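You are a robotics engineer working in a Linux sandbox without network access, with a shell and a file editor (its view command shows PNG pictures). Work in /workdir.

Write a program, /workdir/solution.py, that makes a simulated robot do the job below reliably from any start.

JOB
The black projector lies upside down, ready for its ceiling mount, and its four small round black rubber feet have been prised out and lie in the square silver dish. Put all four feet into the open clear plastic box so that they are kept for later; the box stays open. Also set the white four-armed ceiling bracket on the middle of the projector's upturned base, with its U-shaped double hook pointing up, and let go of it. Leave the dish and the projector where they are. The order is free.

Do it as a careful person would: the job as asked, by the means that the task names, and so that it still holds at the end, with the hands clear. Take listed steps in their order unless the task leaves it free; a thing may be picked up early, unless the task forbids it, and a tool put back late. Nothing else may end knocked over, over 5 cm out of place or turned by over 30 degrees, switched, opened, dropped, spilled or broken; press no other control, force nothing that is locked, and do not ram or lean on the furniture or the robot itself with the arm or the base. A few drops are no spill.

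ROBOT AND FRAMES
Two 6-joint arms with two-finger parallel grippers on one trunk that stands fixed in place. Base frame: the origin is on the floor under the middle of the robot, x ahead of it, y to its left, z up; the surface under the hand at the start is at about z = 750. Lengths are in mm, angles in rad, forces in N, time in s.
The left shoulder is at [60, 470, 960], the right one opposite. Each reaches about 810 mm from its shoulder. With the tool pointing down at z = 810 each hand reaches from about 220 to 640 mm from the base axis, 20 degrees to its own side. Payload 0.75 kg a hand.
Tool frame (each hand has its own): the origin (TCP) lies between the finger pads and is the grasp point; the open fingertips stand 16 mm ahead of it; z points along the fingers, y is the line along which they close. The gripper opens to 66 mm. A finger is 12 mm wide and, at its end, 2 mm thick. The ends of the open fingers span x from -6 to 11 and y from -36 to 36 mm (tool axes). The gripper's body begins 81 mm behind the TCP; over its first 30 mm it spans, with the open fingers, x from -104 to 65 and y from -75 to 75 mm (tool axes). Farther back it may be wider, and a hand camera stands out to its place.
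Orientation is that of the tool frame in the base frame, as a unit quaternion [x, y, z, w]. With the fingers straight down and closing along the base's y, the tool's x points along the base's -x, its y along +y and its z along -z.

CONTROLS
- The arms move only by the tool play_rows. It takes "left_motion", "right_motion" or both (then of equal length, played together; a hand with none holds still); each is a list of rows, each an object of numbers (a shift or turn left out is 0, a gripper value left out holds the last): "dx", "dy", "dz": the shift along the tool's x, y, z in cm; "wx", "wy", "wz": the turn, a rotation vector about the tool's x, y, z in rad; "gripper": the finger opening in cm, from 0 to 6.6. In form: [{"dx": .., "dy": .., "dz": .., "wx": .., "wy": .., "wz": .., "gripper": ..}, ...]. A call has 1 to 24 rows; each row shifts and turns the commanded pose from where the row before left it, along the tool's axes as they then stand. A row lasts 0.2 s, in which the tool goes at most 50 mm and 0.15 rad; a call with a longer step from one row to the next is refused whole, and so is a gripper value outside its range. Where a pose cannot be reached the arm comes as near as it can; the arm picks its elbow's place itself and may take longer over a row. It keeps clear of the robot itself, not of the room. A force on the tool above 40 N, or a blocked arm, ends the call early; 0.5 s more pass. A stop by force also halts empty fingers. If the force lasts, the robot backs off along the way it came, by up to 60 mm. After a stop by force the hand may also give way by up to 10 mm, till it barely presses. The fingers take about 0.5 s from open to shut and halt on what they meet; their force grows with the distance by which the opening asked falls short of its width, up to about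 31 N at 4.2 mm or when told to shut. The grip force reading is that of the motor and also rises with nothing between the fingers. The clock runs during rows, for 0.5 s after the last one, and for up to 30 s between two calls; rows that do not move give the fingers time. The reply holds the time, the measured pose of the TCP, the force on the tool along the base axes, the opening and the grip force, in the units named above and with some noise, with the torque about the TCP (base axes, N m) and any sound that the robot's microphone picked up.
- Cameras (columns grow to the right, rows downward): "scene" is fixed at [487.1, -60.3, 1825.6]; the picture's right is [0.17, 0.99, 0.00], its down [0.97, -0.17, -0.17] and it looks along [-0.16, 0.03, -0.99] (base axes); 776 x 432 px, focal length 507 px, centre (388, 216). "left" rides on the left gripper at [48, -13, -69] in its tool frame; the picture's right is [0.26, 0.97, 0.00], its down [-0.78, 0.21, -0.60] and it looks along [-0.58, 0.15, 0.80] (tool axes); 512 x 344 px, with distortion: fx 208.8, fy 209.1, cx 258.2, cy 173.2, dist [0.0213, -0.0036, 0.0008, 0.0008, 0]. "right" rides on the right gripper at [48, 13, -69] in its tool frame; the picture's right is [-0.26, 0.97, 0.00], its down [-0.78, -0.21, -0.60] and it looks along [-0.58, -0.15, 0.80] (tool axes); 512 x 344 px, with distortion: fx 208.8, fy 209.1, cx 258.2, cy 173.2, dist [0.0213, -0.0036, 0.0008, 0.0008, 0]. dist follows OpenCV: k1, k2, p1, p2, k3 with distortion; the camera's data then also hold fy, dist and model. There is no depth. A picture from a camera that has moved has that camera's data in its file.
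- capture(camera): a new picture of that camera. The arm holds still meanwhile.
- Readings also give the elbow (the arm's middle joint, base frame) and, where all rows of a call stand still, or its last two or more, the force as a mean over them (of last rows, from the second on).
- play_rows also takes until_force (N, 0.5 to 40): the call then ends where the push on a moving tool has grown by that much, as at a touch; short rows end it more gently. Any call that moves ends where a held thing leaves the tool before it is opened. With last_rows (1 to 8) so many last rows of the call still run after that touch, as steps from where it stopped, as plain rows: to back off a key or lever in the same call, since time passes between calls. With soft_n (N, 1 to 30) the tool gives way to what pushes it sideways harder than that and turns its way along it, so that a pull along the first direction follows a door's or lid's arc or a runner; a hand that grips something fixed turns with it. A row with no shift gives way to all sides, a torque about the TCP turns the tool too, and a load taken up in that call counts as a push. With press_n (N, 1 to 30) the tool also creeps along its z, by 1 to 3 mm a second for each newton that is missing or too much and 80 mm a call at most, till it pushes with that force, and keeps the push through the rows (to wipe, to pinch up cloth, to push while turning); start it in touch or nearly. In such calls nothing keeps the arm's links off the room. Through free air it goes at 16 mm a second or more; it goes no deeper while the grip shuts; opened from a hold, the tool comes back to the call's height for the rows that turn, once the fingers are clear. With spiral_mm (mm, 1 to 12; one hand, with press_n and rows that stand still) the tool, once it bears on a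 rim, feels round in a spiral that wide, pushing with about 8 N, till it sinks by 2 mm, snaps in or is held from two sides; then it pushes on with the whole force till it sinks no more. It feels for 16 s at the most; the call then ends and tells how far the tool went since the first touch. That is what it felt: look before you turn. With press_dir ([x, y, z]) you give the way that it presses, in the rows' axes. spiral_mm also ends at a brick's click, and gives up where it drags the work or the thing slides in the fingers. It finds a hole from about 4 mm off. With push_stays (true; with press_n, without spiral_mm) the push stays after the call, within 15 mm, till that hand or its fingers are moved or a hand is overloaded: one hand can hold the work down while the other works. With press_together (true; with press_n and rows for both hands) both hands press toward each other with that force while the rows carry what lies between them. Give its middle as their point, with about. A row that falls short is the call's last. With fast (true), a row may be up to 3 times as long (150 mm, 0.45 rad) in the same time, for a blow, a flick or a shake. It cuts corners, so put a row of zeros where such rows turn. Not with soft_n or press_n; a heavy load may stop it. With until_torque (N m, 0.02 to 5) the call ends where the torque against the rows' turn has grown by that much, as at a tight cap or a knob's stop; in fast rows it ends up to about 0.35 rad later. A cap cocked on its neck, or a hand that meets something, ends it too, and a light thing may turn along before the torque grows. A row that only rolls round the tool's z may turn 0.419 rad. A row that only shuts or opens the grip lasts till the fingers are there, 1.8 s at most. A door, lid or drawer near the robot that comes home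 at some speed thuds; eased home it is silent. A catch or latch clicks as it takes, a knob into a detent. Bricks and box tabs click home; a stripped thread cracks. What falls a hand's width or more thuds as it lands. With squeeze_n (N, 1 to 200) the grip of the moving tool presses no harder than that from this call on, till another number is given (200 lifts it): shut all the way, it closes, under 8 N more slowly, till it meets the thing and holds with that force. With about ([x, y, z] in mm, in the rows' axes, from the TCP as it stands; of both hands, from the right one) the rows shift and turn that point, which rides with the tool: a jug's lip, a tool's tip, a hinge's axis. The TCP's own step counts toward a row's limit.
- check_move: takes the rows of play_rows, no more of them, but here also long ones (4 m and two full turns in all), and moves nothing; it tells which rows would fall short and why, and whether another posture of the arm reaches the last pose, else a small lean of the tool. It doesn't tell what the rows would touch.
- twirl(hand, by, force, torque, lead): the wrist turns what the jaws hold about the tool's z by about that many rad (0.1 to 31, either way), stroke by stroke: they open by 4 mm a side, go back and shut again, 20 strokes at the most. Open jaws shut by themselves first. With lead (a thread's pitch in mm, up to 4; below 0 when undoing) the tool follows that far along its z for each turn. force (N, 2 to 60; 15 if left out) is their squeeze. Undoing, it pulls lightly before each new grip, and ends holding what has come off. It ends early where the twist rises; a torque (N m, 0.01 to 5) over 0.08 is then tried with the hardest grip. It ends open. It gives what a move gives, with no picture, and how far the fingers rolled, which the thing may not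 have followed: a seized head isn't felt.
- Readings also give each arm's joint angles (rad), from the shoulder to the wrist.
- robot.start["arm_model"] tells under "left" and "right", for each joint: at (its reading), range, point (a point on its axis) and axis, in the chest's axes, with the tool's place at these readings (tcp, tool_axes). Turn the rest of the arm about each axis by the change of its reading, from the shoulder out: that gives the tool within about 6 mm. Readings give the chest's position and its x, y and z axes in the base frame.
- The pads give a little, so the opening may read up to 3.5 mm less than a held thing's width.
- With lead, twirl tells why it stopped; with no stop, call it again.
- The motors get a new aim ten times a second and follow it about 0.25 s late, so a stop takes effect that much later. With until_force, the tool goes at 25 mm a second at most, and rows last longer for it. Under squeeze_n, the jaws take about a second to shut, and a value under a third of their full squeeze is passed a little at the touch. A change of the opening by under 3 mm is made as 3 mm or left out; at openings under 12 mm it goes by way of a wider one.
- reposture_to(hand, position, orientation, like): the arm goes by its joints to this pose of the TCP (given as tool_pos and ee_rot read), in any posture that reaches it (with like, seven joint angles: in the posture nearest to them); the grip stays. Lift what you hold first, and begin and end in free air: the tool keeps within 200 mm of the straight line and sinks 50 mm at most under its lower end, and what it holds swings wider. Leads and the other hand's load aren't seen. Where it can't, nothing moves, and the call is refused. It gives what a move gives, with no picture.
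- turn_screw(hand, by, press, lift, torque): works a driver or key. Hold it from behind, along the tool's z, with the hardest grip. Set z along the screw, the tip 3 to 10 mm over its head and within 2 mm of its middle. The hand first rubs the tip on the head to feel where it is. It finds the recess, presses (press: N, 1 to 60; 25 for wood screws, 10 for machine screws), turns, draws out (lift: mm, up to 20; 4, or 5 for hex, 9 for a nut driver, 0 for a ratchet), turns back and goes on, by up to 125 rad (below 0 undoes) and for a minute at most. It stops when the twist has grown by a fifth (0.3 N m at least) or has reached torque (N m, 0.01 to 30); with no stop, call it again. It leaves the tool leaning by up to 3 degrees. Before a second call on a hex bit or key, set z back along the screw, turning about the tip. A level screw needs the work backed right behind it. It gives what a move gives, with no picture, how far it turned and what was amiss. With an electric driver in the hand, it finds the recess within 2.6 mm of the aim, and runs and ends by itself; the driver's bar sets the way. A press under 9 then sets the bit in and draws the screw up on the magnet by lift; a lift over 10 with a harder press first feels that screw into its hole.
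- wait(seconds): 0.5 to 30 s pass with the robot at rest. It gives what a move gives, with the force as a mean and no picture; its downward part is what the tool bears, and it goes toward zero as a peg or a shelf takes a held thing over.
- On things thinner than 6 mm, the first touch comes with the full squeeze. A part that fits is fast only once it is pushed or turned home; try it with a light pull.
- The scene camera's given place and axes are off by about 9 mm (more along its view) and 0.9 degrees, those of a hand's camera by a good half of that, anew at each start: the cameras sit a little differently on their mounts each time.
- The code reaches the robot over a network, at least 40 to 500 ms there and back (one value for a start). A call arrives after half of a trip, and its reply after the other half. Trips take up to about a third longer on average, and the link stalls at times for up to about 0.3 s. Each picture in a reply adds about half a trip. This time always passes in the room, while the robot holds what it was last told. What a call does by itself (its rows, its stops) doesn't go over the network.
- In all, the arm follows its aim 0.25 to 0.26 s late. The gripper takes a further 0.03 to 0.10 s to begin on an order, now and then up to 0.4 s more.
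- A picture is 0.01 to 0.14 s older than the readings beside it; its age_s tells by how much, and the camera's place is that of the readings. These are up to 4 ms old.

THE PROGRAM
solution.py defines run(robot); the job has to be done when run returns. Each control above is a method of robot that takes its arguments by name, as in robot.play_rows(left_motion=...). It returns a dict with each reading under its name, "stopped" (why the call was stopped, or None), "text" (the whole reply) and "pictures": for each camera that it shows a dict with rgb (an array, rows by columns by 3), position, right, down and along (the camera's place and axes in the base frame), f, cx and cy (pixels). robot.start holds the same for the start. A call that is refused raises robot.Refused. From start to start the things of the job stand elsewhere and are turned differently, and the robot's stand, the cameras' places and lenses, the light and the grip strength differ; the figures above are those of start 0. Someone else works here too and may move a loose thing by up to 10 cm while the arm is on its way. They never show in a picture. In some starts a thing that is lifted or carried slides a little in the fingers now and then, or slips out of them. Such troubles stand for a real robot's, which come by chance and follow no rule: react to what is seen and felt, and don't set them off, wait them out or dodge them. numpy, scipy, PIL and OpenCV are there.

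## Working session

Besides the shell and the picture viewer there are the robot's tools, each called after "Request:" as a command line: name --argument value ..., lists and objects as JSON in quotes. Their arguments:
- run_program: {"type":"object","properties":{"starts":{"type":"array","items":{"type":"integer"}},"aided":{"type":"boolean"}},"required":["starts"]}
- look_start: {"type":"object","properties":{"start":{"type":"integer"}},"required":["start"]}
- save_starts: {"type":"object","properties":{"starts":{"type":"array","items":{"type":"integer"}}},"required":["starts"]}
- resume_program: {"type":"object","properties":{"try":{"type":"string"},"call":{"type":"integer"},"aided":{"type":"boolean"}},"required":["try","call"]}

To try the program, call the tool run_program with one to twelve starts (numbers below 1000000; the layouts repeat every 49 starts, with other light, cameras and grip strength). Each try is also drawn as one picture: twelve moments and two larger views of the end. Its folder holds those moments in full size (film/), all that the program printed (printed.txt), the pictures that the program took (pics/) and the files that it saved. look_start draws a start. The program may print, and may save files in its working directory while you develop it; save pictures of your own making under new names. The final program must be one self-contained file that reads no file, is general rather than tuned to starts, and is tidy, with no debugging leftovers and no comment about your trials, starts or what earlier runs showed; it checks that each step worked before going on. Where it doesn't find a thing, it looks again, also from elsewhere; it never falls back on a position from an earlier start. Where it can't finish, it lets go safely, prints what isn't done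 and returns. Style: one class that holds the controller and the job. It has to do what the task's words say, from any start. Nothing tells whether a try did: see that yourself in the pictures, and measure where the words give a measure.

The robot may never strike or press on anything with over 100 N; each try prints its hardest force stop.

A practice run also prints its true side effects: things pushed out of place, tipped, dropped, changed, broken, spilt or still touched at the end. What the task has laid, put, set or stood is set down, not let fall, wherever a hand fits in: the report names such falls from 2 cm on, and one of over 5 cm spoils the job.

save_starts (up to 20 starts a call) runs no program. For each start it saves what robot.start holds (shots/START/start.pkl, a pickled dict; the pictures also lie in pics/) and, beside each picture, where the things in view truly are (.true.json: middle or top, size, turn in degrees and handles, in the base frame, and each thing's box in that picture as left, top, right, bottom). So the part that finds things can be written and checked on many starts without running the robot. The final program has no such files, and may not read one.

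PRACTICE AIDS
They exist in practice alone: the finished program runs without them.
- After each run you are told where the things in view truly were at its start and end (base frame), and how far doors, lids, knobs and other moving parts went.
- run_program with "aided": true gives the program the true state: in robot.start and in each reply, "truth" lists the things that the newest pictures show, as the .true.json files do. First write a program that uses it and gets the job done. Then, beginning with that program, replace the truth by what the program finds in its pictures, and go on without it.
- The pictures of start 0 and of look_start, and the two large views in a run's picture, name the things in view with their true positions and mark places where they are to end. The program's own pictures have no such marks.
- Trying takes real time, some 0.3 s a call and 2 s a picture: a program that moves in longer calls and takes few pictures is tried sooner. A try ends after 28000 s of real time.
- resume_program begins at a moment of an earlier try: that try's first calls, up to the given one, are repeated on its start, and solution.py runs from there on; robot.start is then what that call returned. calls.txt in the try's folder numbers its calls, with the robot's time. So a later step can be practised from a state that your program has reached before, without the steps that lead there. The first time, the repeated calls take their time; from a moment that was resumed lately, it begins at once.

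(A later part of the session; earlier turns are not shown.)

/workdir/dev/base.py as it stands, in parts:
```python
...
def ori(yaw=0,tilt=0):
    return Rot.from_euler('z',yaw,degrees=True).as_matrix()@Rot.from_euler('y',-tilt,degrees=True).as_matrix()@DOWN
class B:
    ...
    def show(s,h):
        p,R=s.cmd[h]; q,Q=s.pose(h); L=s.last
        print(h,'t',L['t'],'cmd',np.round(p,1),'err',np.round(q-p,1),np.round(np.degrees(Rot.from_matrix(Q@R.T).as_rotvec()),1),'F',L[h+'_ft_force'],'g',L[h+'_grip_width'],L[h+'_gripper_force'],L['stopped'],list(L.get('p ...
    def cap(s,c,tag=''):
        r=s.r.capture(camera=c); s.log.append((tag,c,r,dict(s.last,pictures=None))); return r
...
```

View /tmp/m.png

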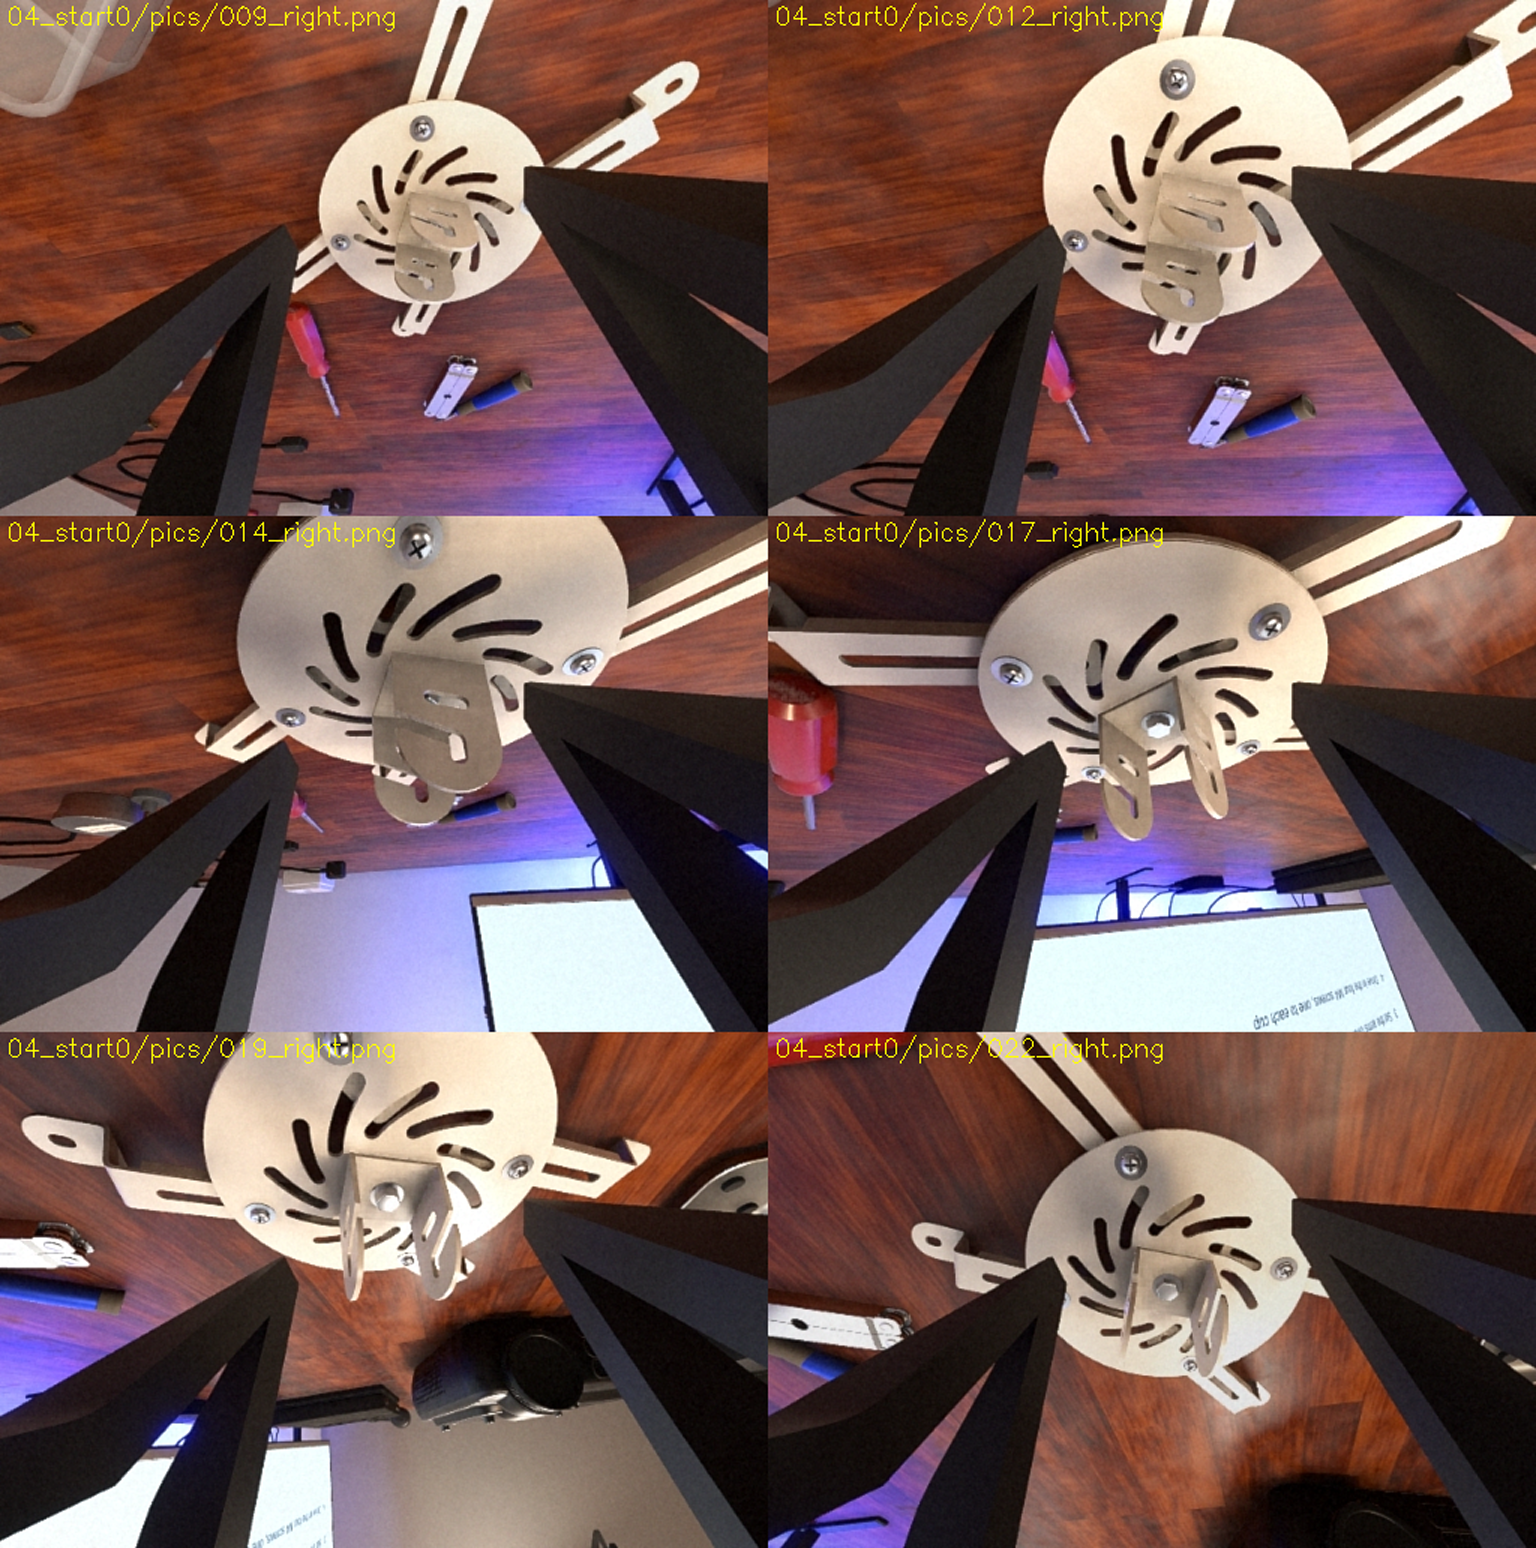

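View /tmp/m2.png

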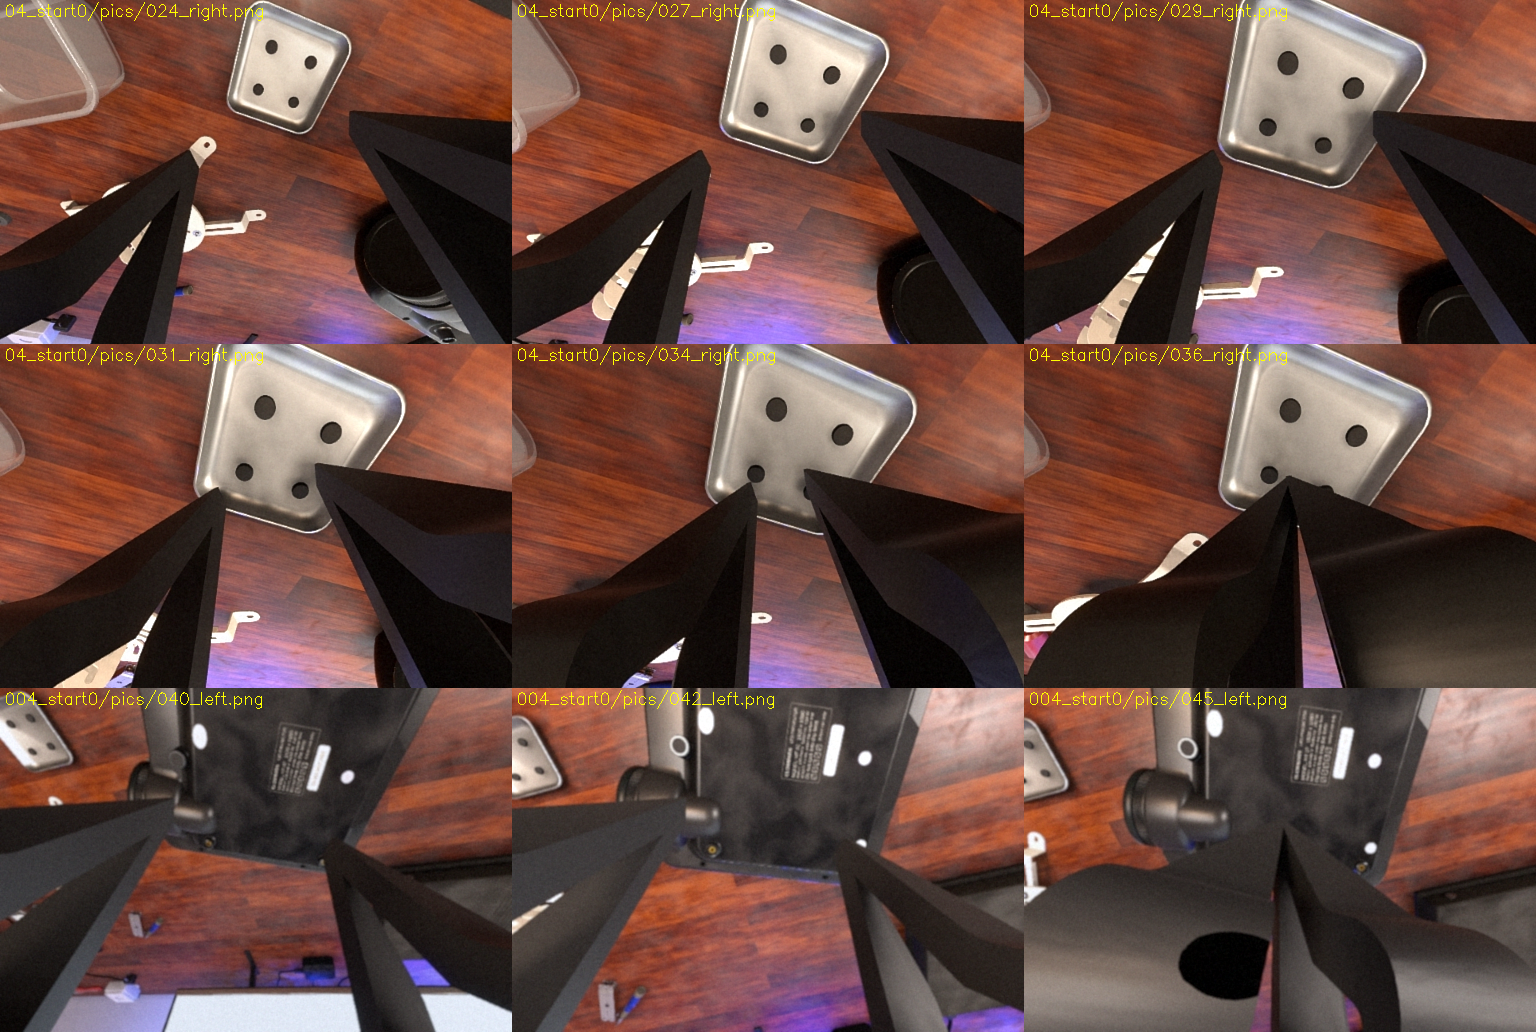

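View /workdir/runs/004_start0/film.png

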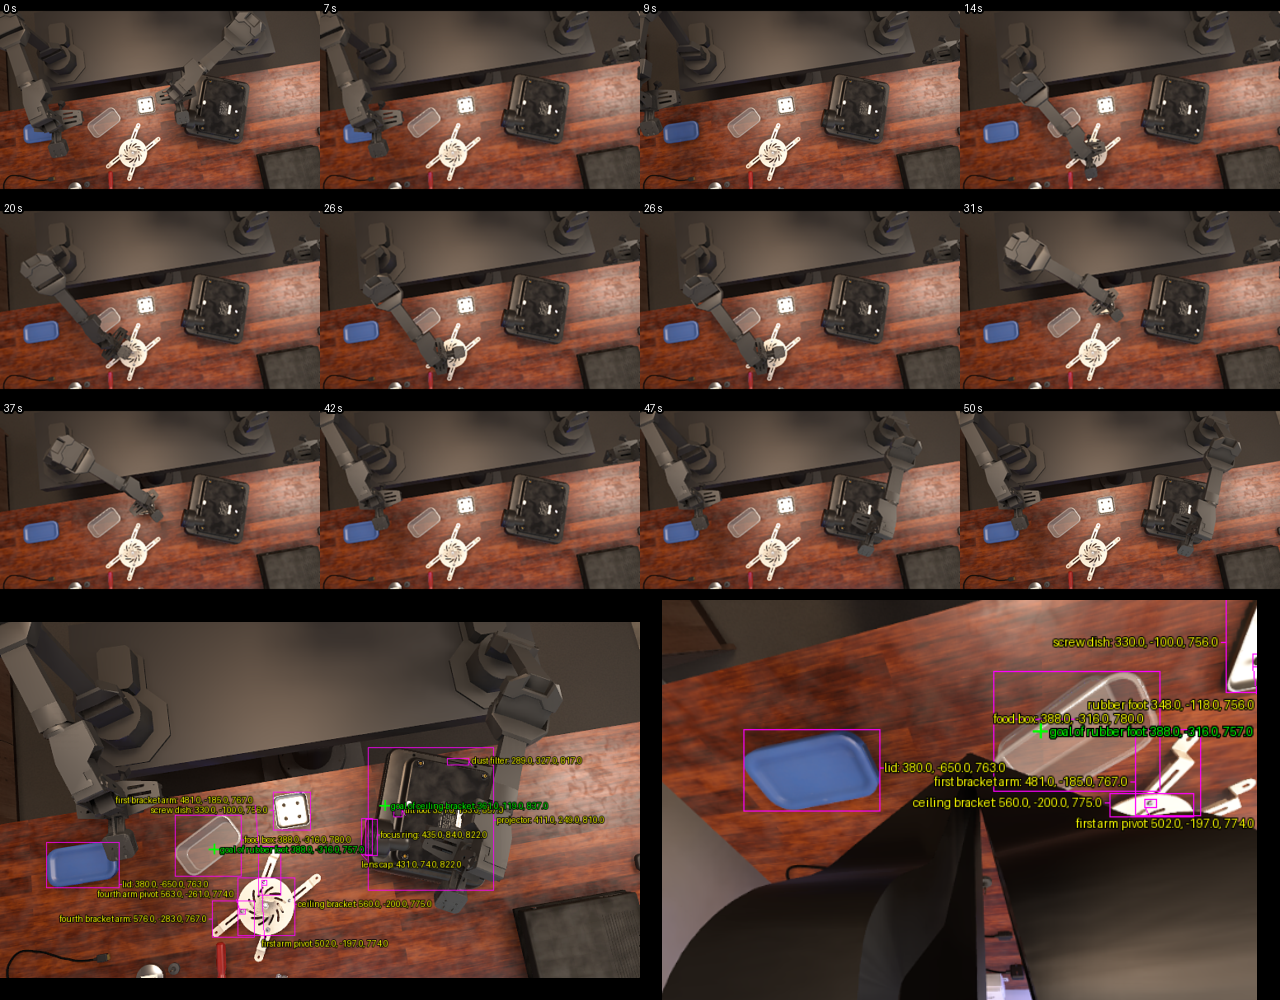

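```bash
cd /workdir; cat > dev/geo.py <<'E'
import numpy as np, cv2, pickle
from scipy.spatial.transform import Rotation as Rot
from scipy.optimize import least_squares
np.set_printoptions(precision=2,suppress=True,linewidth=170)
def cam(p):
    R=np.array([p['right'],p['down'],p['along']]).T; u,_,v=np.linalg.svd(R)
    return np.array(p['position'],float),u@v
def K(p): return np.array([[p['f'],0,p['cx']],[0,p.get('fy',p['f']),p['cy']],[0,0,1.]])
def proj(p,X,c=None):
    t,R=c or cam(p); Y=(np.asarray(X,float).reshape(-1,3)-t)@R
    x,y=Y[:,0]/Y[:,2],Y[:,1]/Y[:,2]
    k1,k2,p1,p2,k3=p.get('dist',np.zeros(5)); r=np.minimum(x*x+y*y,4); g=1+k1*r+k2*r*r
    uv=np.c_[(x*g+2*p1*x*y+p2*(r+2*x*x))*p['f']+p['cx'],(y*g+p1*(r+2*y*y)+2*p2*x*y)*p.get('fy',p['f'])+p['cy']]
    uv[Y[:,2]<1]=-1000
    return uv
def rays(p,uv,c=None):
    t,R=c or cam(p); n=cv2.undistortPoints(np.asarray(uv,float).reshape(-1,1,2),K(p),np.array(p.get('dist',np.zeros(5)),float)).reshape(-1,2)
    return np.c_[n,np.ones(len(n))]@R.T
def onplane(p,uv,z,c=None):
    t,R=c or cam(p); d=rays(p,uv,c); return t+d*((z-t[2])/d[:,2:3])
def ortho(p,cen,half,res,z,c=None):
    g=np.arange(-half,half+1e-6,res); X,Y=np.meshgrid(cen[0]+g,cen[1]+g,indexing='ij')
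    uv=proj(p,np.c_[X.ravel(),Y.ravel(),np.full(X.size,z)],c).astype(np.float32).reshape(X.shape+(2,))
    return cv2.remap(p['rgb'],uv[...,0],uv[...,1],cv2.INTER_CUBIC)
def pert(c,x): return c[0]+x[:3],Rot.from_rotvec(x[3:6]).as_matrix()@c[1]
def pnp(p,X,uv):
    c=cam(p); r=least_squares(lambda x:(proj(p,X,pert(c,x))-uv).ravel(),np.zeros(6)); return pert(c,r.x),r
def toolerr(p,c,tcp):
    t0,R0=cam(p); D=c[1]@R0.T
    return D@(np.array(tcp)-t0)+c[0]-tcp,np.degrees(Rot.from_matrix(D).as_rotvec())
def save(n,i): cv2.imwrite(n,i[...,::-1] if i.ndim==3 else i)
E
cat > /tmp/a.py <<'E'
import sys; sys.path.insert(0,'/workdir/dev')
from geo import *
L=pickle.load(open('/workdir/runs/004_start0/log.pkl','rb'))
F=np.array([[312,-82,756.5],[348,-82,756.5],[348,-118,756.5],[312,-118,756.5]])
outs=[]
for tag,c,r,last in L:
    if tag!='dish': continue
    p=r['pictures'][c]; g=p['rgb'].max(2)
    n,lab,st,ce=cv2.connectedComponentsWithStats((g<90).astype(np.uint8))
    ok=[i for i in range(1,n) if 50<st[i,4]<500 and st[i,4]>0.68*st[i,2]*st[i,3]]
    pr=proj(p,F); 
    if len(ok)!=4: print(len(ok)); continue
    ce=ce[ok]; pr2=pr-pr.mean(0)+ce.mean(0)
    uv=np.array([ce[np.argmin(np.linalg.norm(ce-q,axis=1))] for q in pr2])
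    cc,rr=pnp(p,F,uv); print(toolerr(p,cc,last['right_tool_pos']),rr.fun.std())
    outs.append(ortho(p,[330,-100],55,0.2,761,cc))
save('/tmp/m.png',np.hstack(outs[:3]))
E
python3 /tmp/a.py
```

```text
(array([10.05, -7.9 , -7.25]), array([-3.12, -0.48,  2.92])) 0.038595997243444646
5
(array([ 9.3 , -8.92, -7.75]), array([-2.71, -0.76,  3.25])) 0.024832315078409287
(array([ 9.24, -9.83, -7.95]), array([-1.73, -0.87,  3.3 ])) 0.11498254569179335
2
(array([-2099734.4 ,  -668905.35,     5611.92]), array([ 33.41, -57.02,  -3.36])) 0.0012339926831961589
```

View /tmp/m.png

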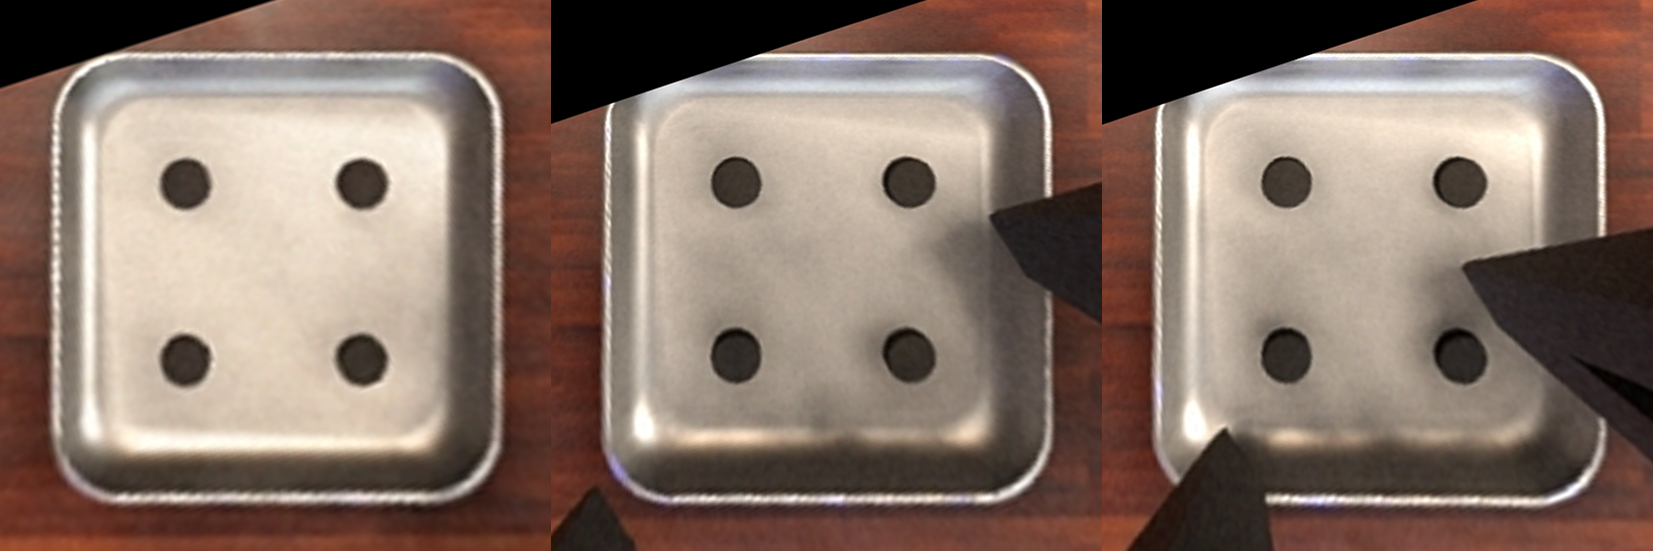

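```bash
cd /workdir; cat > /tmp/a.py <<'E'
import sys; sys.path.insert(0,'/workdir/dev')
from geo import *
L=pickle.load(open('/workdir/runs/004_start0/log.pkl','rb'))
def toolcam(p,last,h):
    Rm=Rot.from_quat(last[h+'_ee_rot']).as_matrix(); t,R=cam(p)
    return Rm.T@(t-last[h+'_tool_pos']),Rm.T@R
outs=[]
for k in [2,6,10,11]:
    tag,h,r,last=L[k]; p=r['pictures'][h]; c=toolcam(p,last,h); w=last[h+'_grip_width']; print(tag,w,c[0],r['taken'])
    for sg in(-1,1):
        xs=np.arange(-30,30,0.15); zs=np.arange(25,-50,-0.15); X,Z=np.meshgrid(xs,zs)
        uv=proj(p,np.c_[X.ravel(),np.full(X.size,sg*w/2),Z.ravel()],c).astype(np.float32).reshape(X.shape+(2,))
        im=cv2.remap(p['rgb'],uv[...,0],uv[...,1],cv2.INTER_CUBIC); im=(255*(im/255.)**0.5).astype(np.uint8)
        cv2.line(im,(200,0),(200,500),(0,255,0),1)
        for z in (16,0,-20,-40): cv2.line(im,(190,int((25-z)/.15)),(210,int((25-z)/.15)),(0,255,0),1)
        outs.append(im)
save('/tmp/m.png',np.vstack([np.hstack(outs[:4]),np.hstack(outs[4:])]))
E
python3 /tmp/a.py
```

```text
br 65.9 [ 47.82  13.58 -68.7 ] 
br 65.9 [ 46.81  13.31 -69.38] 
dish 40.0 [ 47.97  13.78 -68.9 ] 
dish 22.1 [ 48.06  13.57 -68.8 ] 
```

View /tmp/m.png

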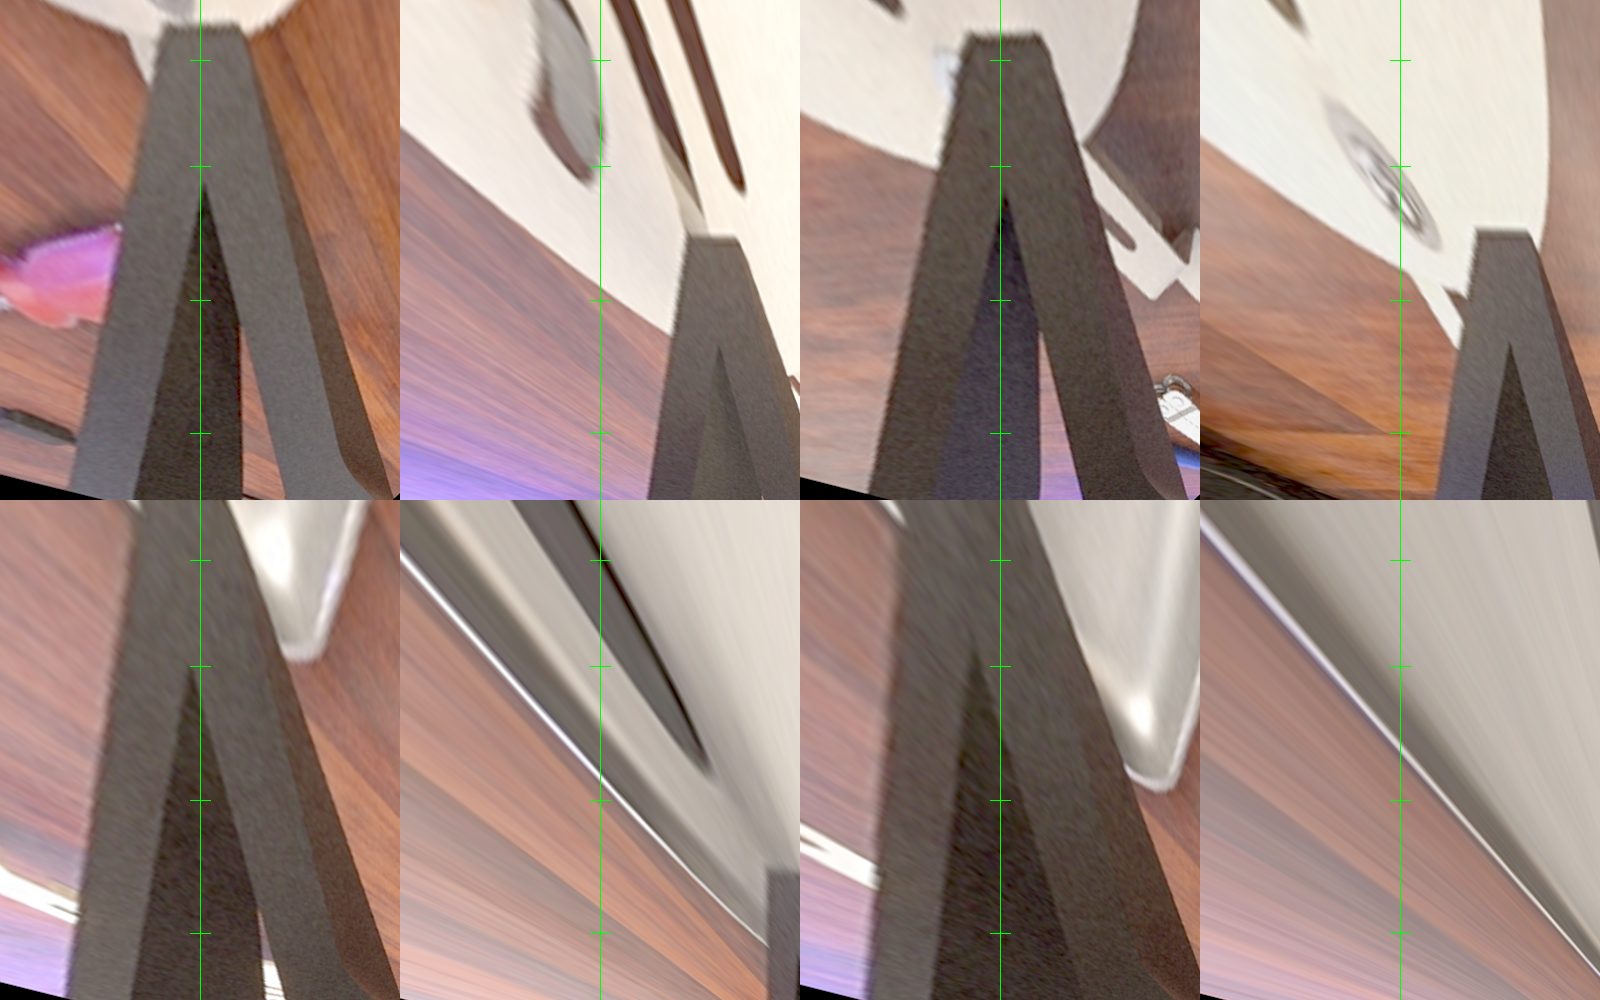

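```bash
cd /workdir; cat dev/base.py > solution.py; cat >> solution.py <<'E'
def run(robot):
    b=B(robot); rec=[]
    T={}
    for t in robot.start['truth']: T.setdefault(t['name'],[]).append(t)
    di=np.array(T['screw dish'][0]['centre'])
    h='right'
    def go(*a,cap=False,**k):
        b.go(h,*a,**k); rec.append((b.cmd[h],dict(b.last,pictures=None)))
        if cap: b.cap(h,len(rec)-1)
    def rel(d,**k): go(b.cmd[h][0]+d,**k)
    try:
        b.go('left',[300,500,1100],ori(0))
        az=np.arctan2(di[1]+470,di[0]-60); rad=np.array([np.cos(az),np.sin(az),0]); tan=np.array([-rad[1],rad[0],0]); up=np.array([0,0,1.])
        go(di+[0,0,150]-30*rad,ori(np.degrees(az)),cap=True)
        for k in range(4): rel(-20*up,cap=k==3)
        for k in range(3):
            b.last=robot.wait(seconds=3); b.show(h)
        for name,v in (('tan',tan),('rad',rad),('up',up)):
            print(name)
            for k in range(5): rel(3*v,cap=k in(2,4))
            for k in range(5): rel(-3*v,cap=k in(2,4))
        print('up/down'); rel(40*up,cap=True); rel(0*up); rel(0*up); rel(-40*up,cap=True); rel(0*up);rel(0*up)
        go(di+[0,0,40],grip=22,cap=True)
        for k in range(12): rel(-4*up,cap=k>3)
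        rel(50*up)
        b.go(h,b.cmd[h][0]-20*up)
        b.go(h,b.cmd[h][0]-35*up,step=3,until_force=4); print(b.last['text'])
        b.go(h); b.go(h,b.cmd[h][0]+60*up)
    finally: b.save(); pickle.dump((rec,robot.start['arm_model']),open('rec.pkl','wb'))
E
```

```text
(no output)
```

Request:
run_program --starts '[0,3]' --aided true

```text
start 0: the program ran to its end; ended at 100 s after 88 calls; force stops 0; side effects: none; picture: runs/005_start0/film.png
truly, at the start (base frame, mm): rubber foot middle [312.0, -82.0, 756.0], turned -90.0 degrees; food box middle [388.0, -316.0, 780.0], turned 119.0 degrees; rubber foot middle [348.0, -82.0, 756.0], turned -90.0 degrees; rubber foot middle [348.0, -118.0, 756.0], turned -90.0 degrees; ceiling bracket middle [560.0, -200.0, 775.0], turned -90.0 degrees; projector middle [411.0, 249.0, 810.0], turned -21.0 degrees; screw dish middle [330.0, -100.0, 756.0], turned -90.0 degrees; tilt foot middle [391.0, 153.0, 857.0], turned -21.0 degrees; lens cap middle [431.0, 74.0, 822.0], turned -21.0 degrees; focus ring middle [435.0, 84.0, 822.0], turned to 20.0 degrees (shut 0.0, open 120.0); second bracket arm middle [544.0, -117.0, 767.0], slid to -0.0 (shut -48.0, open 22.0); first bracket arm middle [481.0, -185.0, 767.0], slid to 0.0 (shut -46.0, open 24.0); second arm pivot middle [557.0, -140.0, 774.0], turned to 0.0 degrees (shut -60.0, open 40.0); first arm pivot middle [502.0, -197.0, 774.0], turned to 0.0 degrees (shut -60.0, open 40.0); dust filter middle [289.0, 327.0, 817.0], turned -21.0 degrees; bracket yoke middle [560.0, -200.0, 792.0], turned to 0.0 degrees (shut 0.0, open 360.0)
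truly, at the end (base frame, mm): rubber foot middle [310.0, -85.0, 756.0], turned -92.0 degrees; food box middle [388.0, -316.0, 780.0], turned 119.0 degrees; rubber foot middle [309.0, -121.0, 756.0], turned -92.0 degrees; rubber foot middle [346.0, -86.0, 756.0], turned -92.0 degrees; rubber foot middle [345.0, -122.0, 757.0], turned -92.0 degrees; ceiling bracket middle [560.0, -200.0, 775.0], turned -90.0 degrees; projector middle [411.0, 249.0, 810.0], turned -21.0 degrees; screw dish middle [327.0, -104.0, 756.0], turned -92.0 degrees; first bracket arm middle [481.0, -185.0, 767.0], slid to 0.0 (shut -46.0, open 24.0); first arm pivot middle [502.0, -197.0, 774.0], turned to 0.0 degrees (shut -60.0, open 40.0); lens cap middle [431.0, 74.0, 822.0], turned -21.0 degrees; second bracket arm middle [544.0, -117.0, 767.0], slid to -0.0 (shut -48.0, open 22.0); focus ring middle [435.0, 84.0, 822.0], turned to 20.0 degrees (shut 0.0, open 120.0); second arm pivot middle [557.0, -140.0, 774.0], turned to 0.0 degrees (shut -60.0, open 40.0); bracket yoke middle [560.0, -200.0, 792.0], turned to 0.0 degrees (shut 0.0, open 360.0); tilt foot middle [391.0, 153.0, 857.0], turned -21.0 degrees
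truly, parts that move: focus ring turns from 0 (shut) to 120 (open) degrees: 20 at the start, 20 to 20 on the way, 20 at the end; second bracket arm slides from -48 (shut) to 22 (open) mm: -0 at the start, -0 to -0 on the way, -0 at the end; first bracket arm slides from -46 (shut) to 24 (open) mm: 0 at the start, 0 to 0 on the way, 0 at the end; second arm pivot turns from -60 (shut) to 40 (open) degrees: 0 at the start, 0 to 0 on the way, 0 at the end; first arm pivot turns from -60 (shut) to 40 (open) degrees: 0 at the start, 0 to 0 on the way, 0 at the end; bracket yoke turns from 0 (shut) to 360 (open) degrees: 0 at the start, 0 to 0 on the way, 0 at the end; fourth arm pivot turns from -60 (shut) to 40 (open) degrees: -0 at the start, -0 to -0 on the way, -0 at the end; fourth bracket arm slides from -48 (shut) to 22 (open) mm: 0 at the start, 0 to 0 on the way, 0 at the end
 6.1] g 21.8 0.1 None []
right t 82.2 cmd [ 330. -100.  772.] err [ 3.4 -0.5  4.1] [-0.  -0.7  0. ] F [-0.9, -1.9, 5.3] g 21.8 0.0 None []
right t 84.0 cmd [ 330. -100.  768.] err [4.2 0.5 7.3] [ 0.4 -1.  -0.1] F [1.1, 0.3, 9.9] g 21.8 0.0 None []
right t 85.8 cmd [ 330. -100.  764.] err [ 4.3  0.7 11. ] [ 0.4 -1.  -0.1] F [-7.3, -10.4, 14.9] g 21.8 0.1 None []
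right t 87.5 cmd [ 330. -100.  760.] err [ 4.6  1.4 14.4] [ 0.4 -1.1 -0.3] F [-4.2, -4.9, 20.3] g 21.8 0.0 None []
right t 89.3 cmd [ 330. -100.  756.] err [ 5.1  2.  18.3] [ 0.6 -1.2 -0.3] F [-9.2, -12.5, 25.0] g 21.8 0.1 None []
right t 91.1 cmd [ 330. -100.  752.] err [ 6.   3.4 21.8] [ 1.  -1.4 -0.4] F [-9.8, -13.6, 28.7] g 21.8 0.1 None []
right t 92.8 cmd [ 330. -100.  748.] err [ 6.9  4.5 25.9] [ 1.2 -1.7 -0.5] F [-12.2, -15.1, 32.3] g 21.8 0.2 None []
right t 94.8 cmd [ 330. -100.  798.] err [ -0.1  -5.6 -16. ] [-1.7  0.4 -0.1] F [4.3, 6.5, -8.1] g 21.8 0.0 None []
right t 95.9 cmd [ 330. -100.  778.] err [3.4 0.4 3.4] [-0.  -0.7 -0.1] F [2.3, 2.1, 4.9] g 21.8 0.0 None []
right t 97.7 cmd [ 330. -100.  743.] err [ 3.7  0.4 32.3] [ 0.  -0.8 -0.1] F [5.7, 5.5, 0.3] g 21.8 0.2 stopped in row 5 (right hand): the force on the tool changed by as much as was asked; the commanded pose now lies on the row's line, as far along as the tool got []
t: 97.7
left_tool_pos: [300.5, 502.4, 1096.2]
left_ee_rot: [-0.003, 1.0, -0.01, -0.002]
left_ft_force: [0.7, 1.2, 0.8]
left_wrist_torque: [-0.03, -0.02, 0.03]
left_grip_width: 65.9
left_gripper_force: 0.1
left_joint angles: [-0.15, -0.374, 0.0, 1.827, 0.019, 1.695, -0.143]
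left_elbow: [7.0, 462.1, 1261.0]
right_tool_pos: [333.7, -99.6, 775.3]
right_ee_rot: [-0.452, 0.892, -0.003, 0.006]
right_ft_force: [5.7, 5.5, 0.3]
right_wrist_torque: [0.14, -0.2, 0.03]
right_grip_width: 21.8
right_gripper_force: 0.2
right_joint angles: [0.939, 0.641, 0.0, 1.614, -0.014, 0.88, 0.009]
right_elbow: [194.0, -286.9, 1164.8]
right joints allow a turn about the tool's z of: [2.967, -2.967]
chest position: [-0.1, 0.1, 960.1]
chest axes: [[1.0, 0.0, 0.0001], [0.0, 1.0, 0.0], [-0.0001, 0.0, 1.0]]
stopped in row 5 (right hand): the force on the tool changed by as much as was asked; the commanded pose now lies on the row's line, as far along as the tool got
right t 98.9 cmd [ 330. -100.  743.] err [ 1.7 -1.4 32.4] [-0.5 -0.3 -0. ] F [-1.5, -1.4, -1.9] g 21.8 0.0 None []
right t 100.2 cmd [ 330. -100.  803.] err [-1.8 -6.  17.2] [-2.   0.8 -0.1] F [-1.4, -1.2, -8.3] g 21.8 0.1 None []

start 3: the program ran to its end; ended at 77 s after 88 calls; force stops 0; side effects: none; picture: runs/005_start3/film.png
truly, at the start (base frame, mm): rubber foot middle [312.0, 18.0, 756.0], turned -90.0 degrees; food box middle [358.0, -150.0, 780.0], turned 170.0 degrees; rubber foot middle [312.0, -18.0, 756.0], turned -90.0 degrees; rubber foot middle [348.0, 18.0, 756.0], turned -90.0 degrees; rubber foot middle [348.0, -18.0, 756.0], turned -90.0 degrees; ceiling bracket middle [560.0, -100.0, 775.0], turned -90.0 degrees; projector middle [400.0, 356.0, 810.0], turned -56.0 degrees; screw dish middle [330.0, 0.0, 756.0], turned -90.0 degrees; tilt foot middle [329.0, 290.0, 857.0], turned -56.0 degrees; lens cap middle [316.0, 202.0, 822.0], turned -56.0 degrees; focus ring middle [324.0, 207.0, 822.0], turned to 20.0 degrees (shut 0.0, open 120.0); first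 bracket arm middle [481.0, -85.0, 767.0], slid to 0.0 (shut -46.0, open 24.0); first arm pivot middle [502.0, -97.0, 774.0], turned to 0.0 degrees (shut -60.0, open 40.0); bracket yoke middle [560.0, -99.0, 792.0], turned to 0.0 degrees (shut 0.0, open 360.0); fourth arm pivot middle [563.0, -160.0, 774.0], turned to -0.0 degrees (shut -60.0, open 40.0); dust filter middle [345.0, 491.0, 817.0], turned -56.0 degrees
truly, at the end (base frame, mm): rubber foot middle [310.0, 15.0, 756.0], turned -91.0 degrees; food box middle [358.0, -150.0, 780.0], turned 170.0 degrees; rubber foot middle [310.0, -21.0, 756.0], turned -91.0 degrees; rubber foot middle [346.0, 15.0, 756.0], turned -91.0 degrees; rubber foot middle [346.0, -21.0, 757.0], turned -91.0 degrees; ceiling bracket middle [560.0, -100.0, 775.0], turned -90.0 degrees; projector middle [400.0, 356.0, 810.0], turned -56.0 degrees; screw dish middle [328.0, -3.0, 756.0], turned -91.0 degrees; first bracket arm middle [481.0, -85.0, 767.0], slid to 0.0 (shut -46.0, open 24.0); first arm pivot middle [502.0, -97.0, 774.0], turned to 0.0 degrees (shut -60.0, open 40.0); lens cap middle [316.0, 202.0, 822.0], turned -56.0 degrees; focus ring middle [324.0, 207.0, 822.0], turned to 20.0 degrees (shut 0.0, open 120.0); second bracket arm middle [544.0, -17.0, 767.0], slid to -0.0 (shut -48.0, open 22.0); second arm pivot middle [557.0, -39.0, 774.0], turned to 0.0 degrees (shut -60.0, open 40.0); bracket yoke middle [560.0, -99.0, 792.0], turned to 0.0 degrees (shut 0.0, open 360.0); dust filter middle [345.0, 491.0, 817.0], turned -56.0 degrees
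truly, parts that move: focus ring turns from 0 (shut) to 120 (open) degrees: 20 at the start, 20 to 20 on the way, 20 at the end; first bracket arm slides from -46 (shut) to 24 (open) mm: 0 at the start, 0 to 0 on the way, 0 at the end; first arm pivot turns from -60 (shut) to 40 (open) degrees: 0 at the start, 0 to 0 on the way, 0 at the end; bracket yoke turns from 0 (shut) to 360 (open) degrees: 0 at the start, 0 to 0 on the way, 0 at the end; fourth arm pivot turns from -60 (shut) to 40 (open) degrees: -0 at the start, -0 to -0 on the way, -0 at the end; second bracket arm slides from -48 (shut) to 22 (open) mm: -0 at the start, -0 to -0 on the way, -0 at the end; second arm pivot turns from -60 (shut) to 40 (open) degrees: 0 at the start, 0 to 0 on the way, 0 at the end
6.] err [1.3 1.  4.9] [ 0.1 -0.1 -0.1] F [-5.7, -10.5, 4.5] g 22.1 0.1 None []
right t 63.8 cmd [330.   0. 772.] err [1.5 1.6 5.5] [ 0.1 -0.2 -0.1] F [-4.8, -6.8, 5.1] g 22.1 0.0 None []
right t 65.0 cmd [330.   0. 768.] err [2.3 2.5 6.3] [ 0.3 -0.3 -0.1] F [-0.9, -1.0, 5.4] g 22.1 0.1 None []
right t 66.2 cmd [330.   0. 764.] err [1.6 1.4 5.2] [ 0.1 -0.1 -0.1] F [-5.0, -8.3, 4.7] g 22.1 0.2 None []
right t 67.3 cmd [330.   0. 760.] err [2.1 2.3 8.7] [ 0.3 -0.2 -0.1] F [-4.7, -8.7, 7.6] g 22.1 0.1 None []
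right t 68.5 cmd [330.   0. 756.] err [ 2.6  2.9 12.7] [ 0.5 -0.4 -0.1] F [-7.4, -12.2, 11.8] g 22.1 0.0 None []
right t 69.7 cmd [330.   0. 752.] err [ 3.5  4.3 16.7] [ 0.9 -0.6 -0.2] F [-6.2, -9.9, 15.1] g 22.1 0.1 None []
right t 70.9 cmd [330.   0. 748.] err [ 3.7  4.9 20.6] [ 1.  -0.6 -0.2] F [-6.5, -13.4, 18.7] g 22.1 0.0 None []
right t 72.3 cmd [330.   0. 798.] err [ -1.6  -3.8 -17.8] [-1.6  0.8 -0.1] F [4.7, 7.6, -7.4] g 22.1 0.1 None []
right t 73.2 cmd [330.   0. 778.] err [1.4 1.  2.2] [-0.1 -0.1 -0.1] F [3.1, 6.1, 2.2] g 22.1 0.0 None []
right t 74.5 cmd [330.   0. 743.] err [ 1.3  0.6 35.3] [-0.3 -0.  -0.1] F [-1.9, -2.8, -0.5] g 22.1 0.1 stopped in row 3 (right hand): the force on the tool changed by as much as was asked; the commanded pose now lies on the row's line, as far along as the tool got []
t: 74.5
left_tool_pos: [299.7, 501.2, 1098.0]
left_ee_rot: [-0.002, 1.0, -0.009, 0.001]
left_ft_force: [2.1, 0.3, 3.4]
left_wrist_torque: [-0.02, 0.27, 0.04]
left_grip_width: 65.9
left_gripper_force: 0.0
left_joint angles: [-0.145, -0.379, 0.0, 1.826, 0.019, 1.696, -0.14]
left_elbow: [4.9, 462.1, 1261.0]
right_tool_pos: [331.3, 0.6, 778.3]
right_ee_rot: [-0.5, 0.866, -0.002, -0.001]
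right_ft_force: [-1.9, -2.8, -0.5]
right_wrist_torque: [0.35, -0.17, 0.0]
right_grip_width: 22.1
right_gripper_force: 0.1
right_joint angles: [1.049, 0.892, 0.0, 1.105, -0.002, 1.148, 0.002]
right_elbow: [195.0, -235.2, 1101.9]
right joints allow a turn about the tool's z of: [2.967, -2.967]
chest position: [0.1, -0.1, 959.9]
chest axes: [[1.0, 0.0, 0.0], [0.0, 1.0, 0.0], [0.0, 0.0, 1.0]]
stopped in row 3 (right hand): the force on the tool changed by as much as was asked; the commanded pose now lies on the row's line, as far along as the tool got
right t 75.5 cmd [330.   0. 743.] err [ 0.6 -0.6 34. ] [-0.5  0.1 -0.1] F [8.5, 14.0, -1.6] g 22.1 0.1 None []
right t 76.6 cmd [330.   0. 803.] err [-1.8 -4.4 20.4] [-1.6  0.8 -0.1] F [-1.6, -1.5, -7.2] g 22.1 0.0 None []
```

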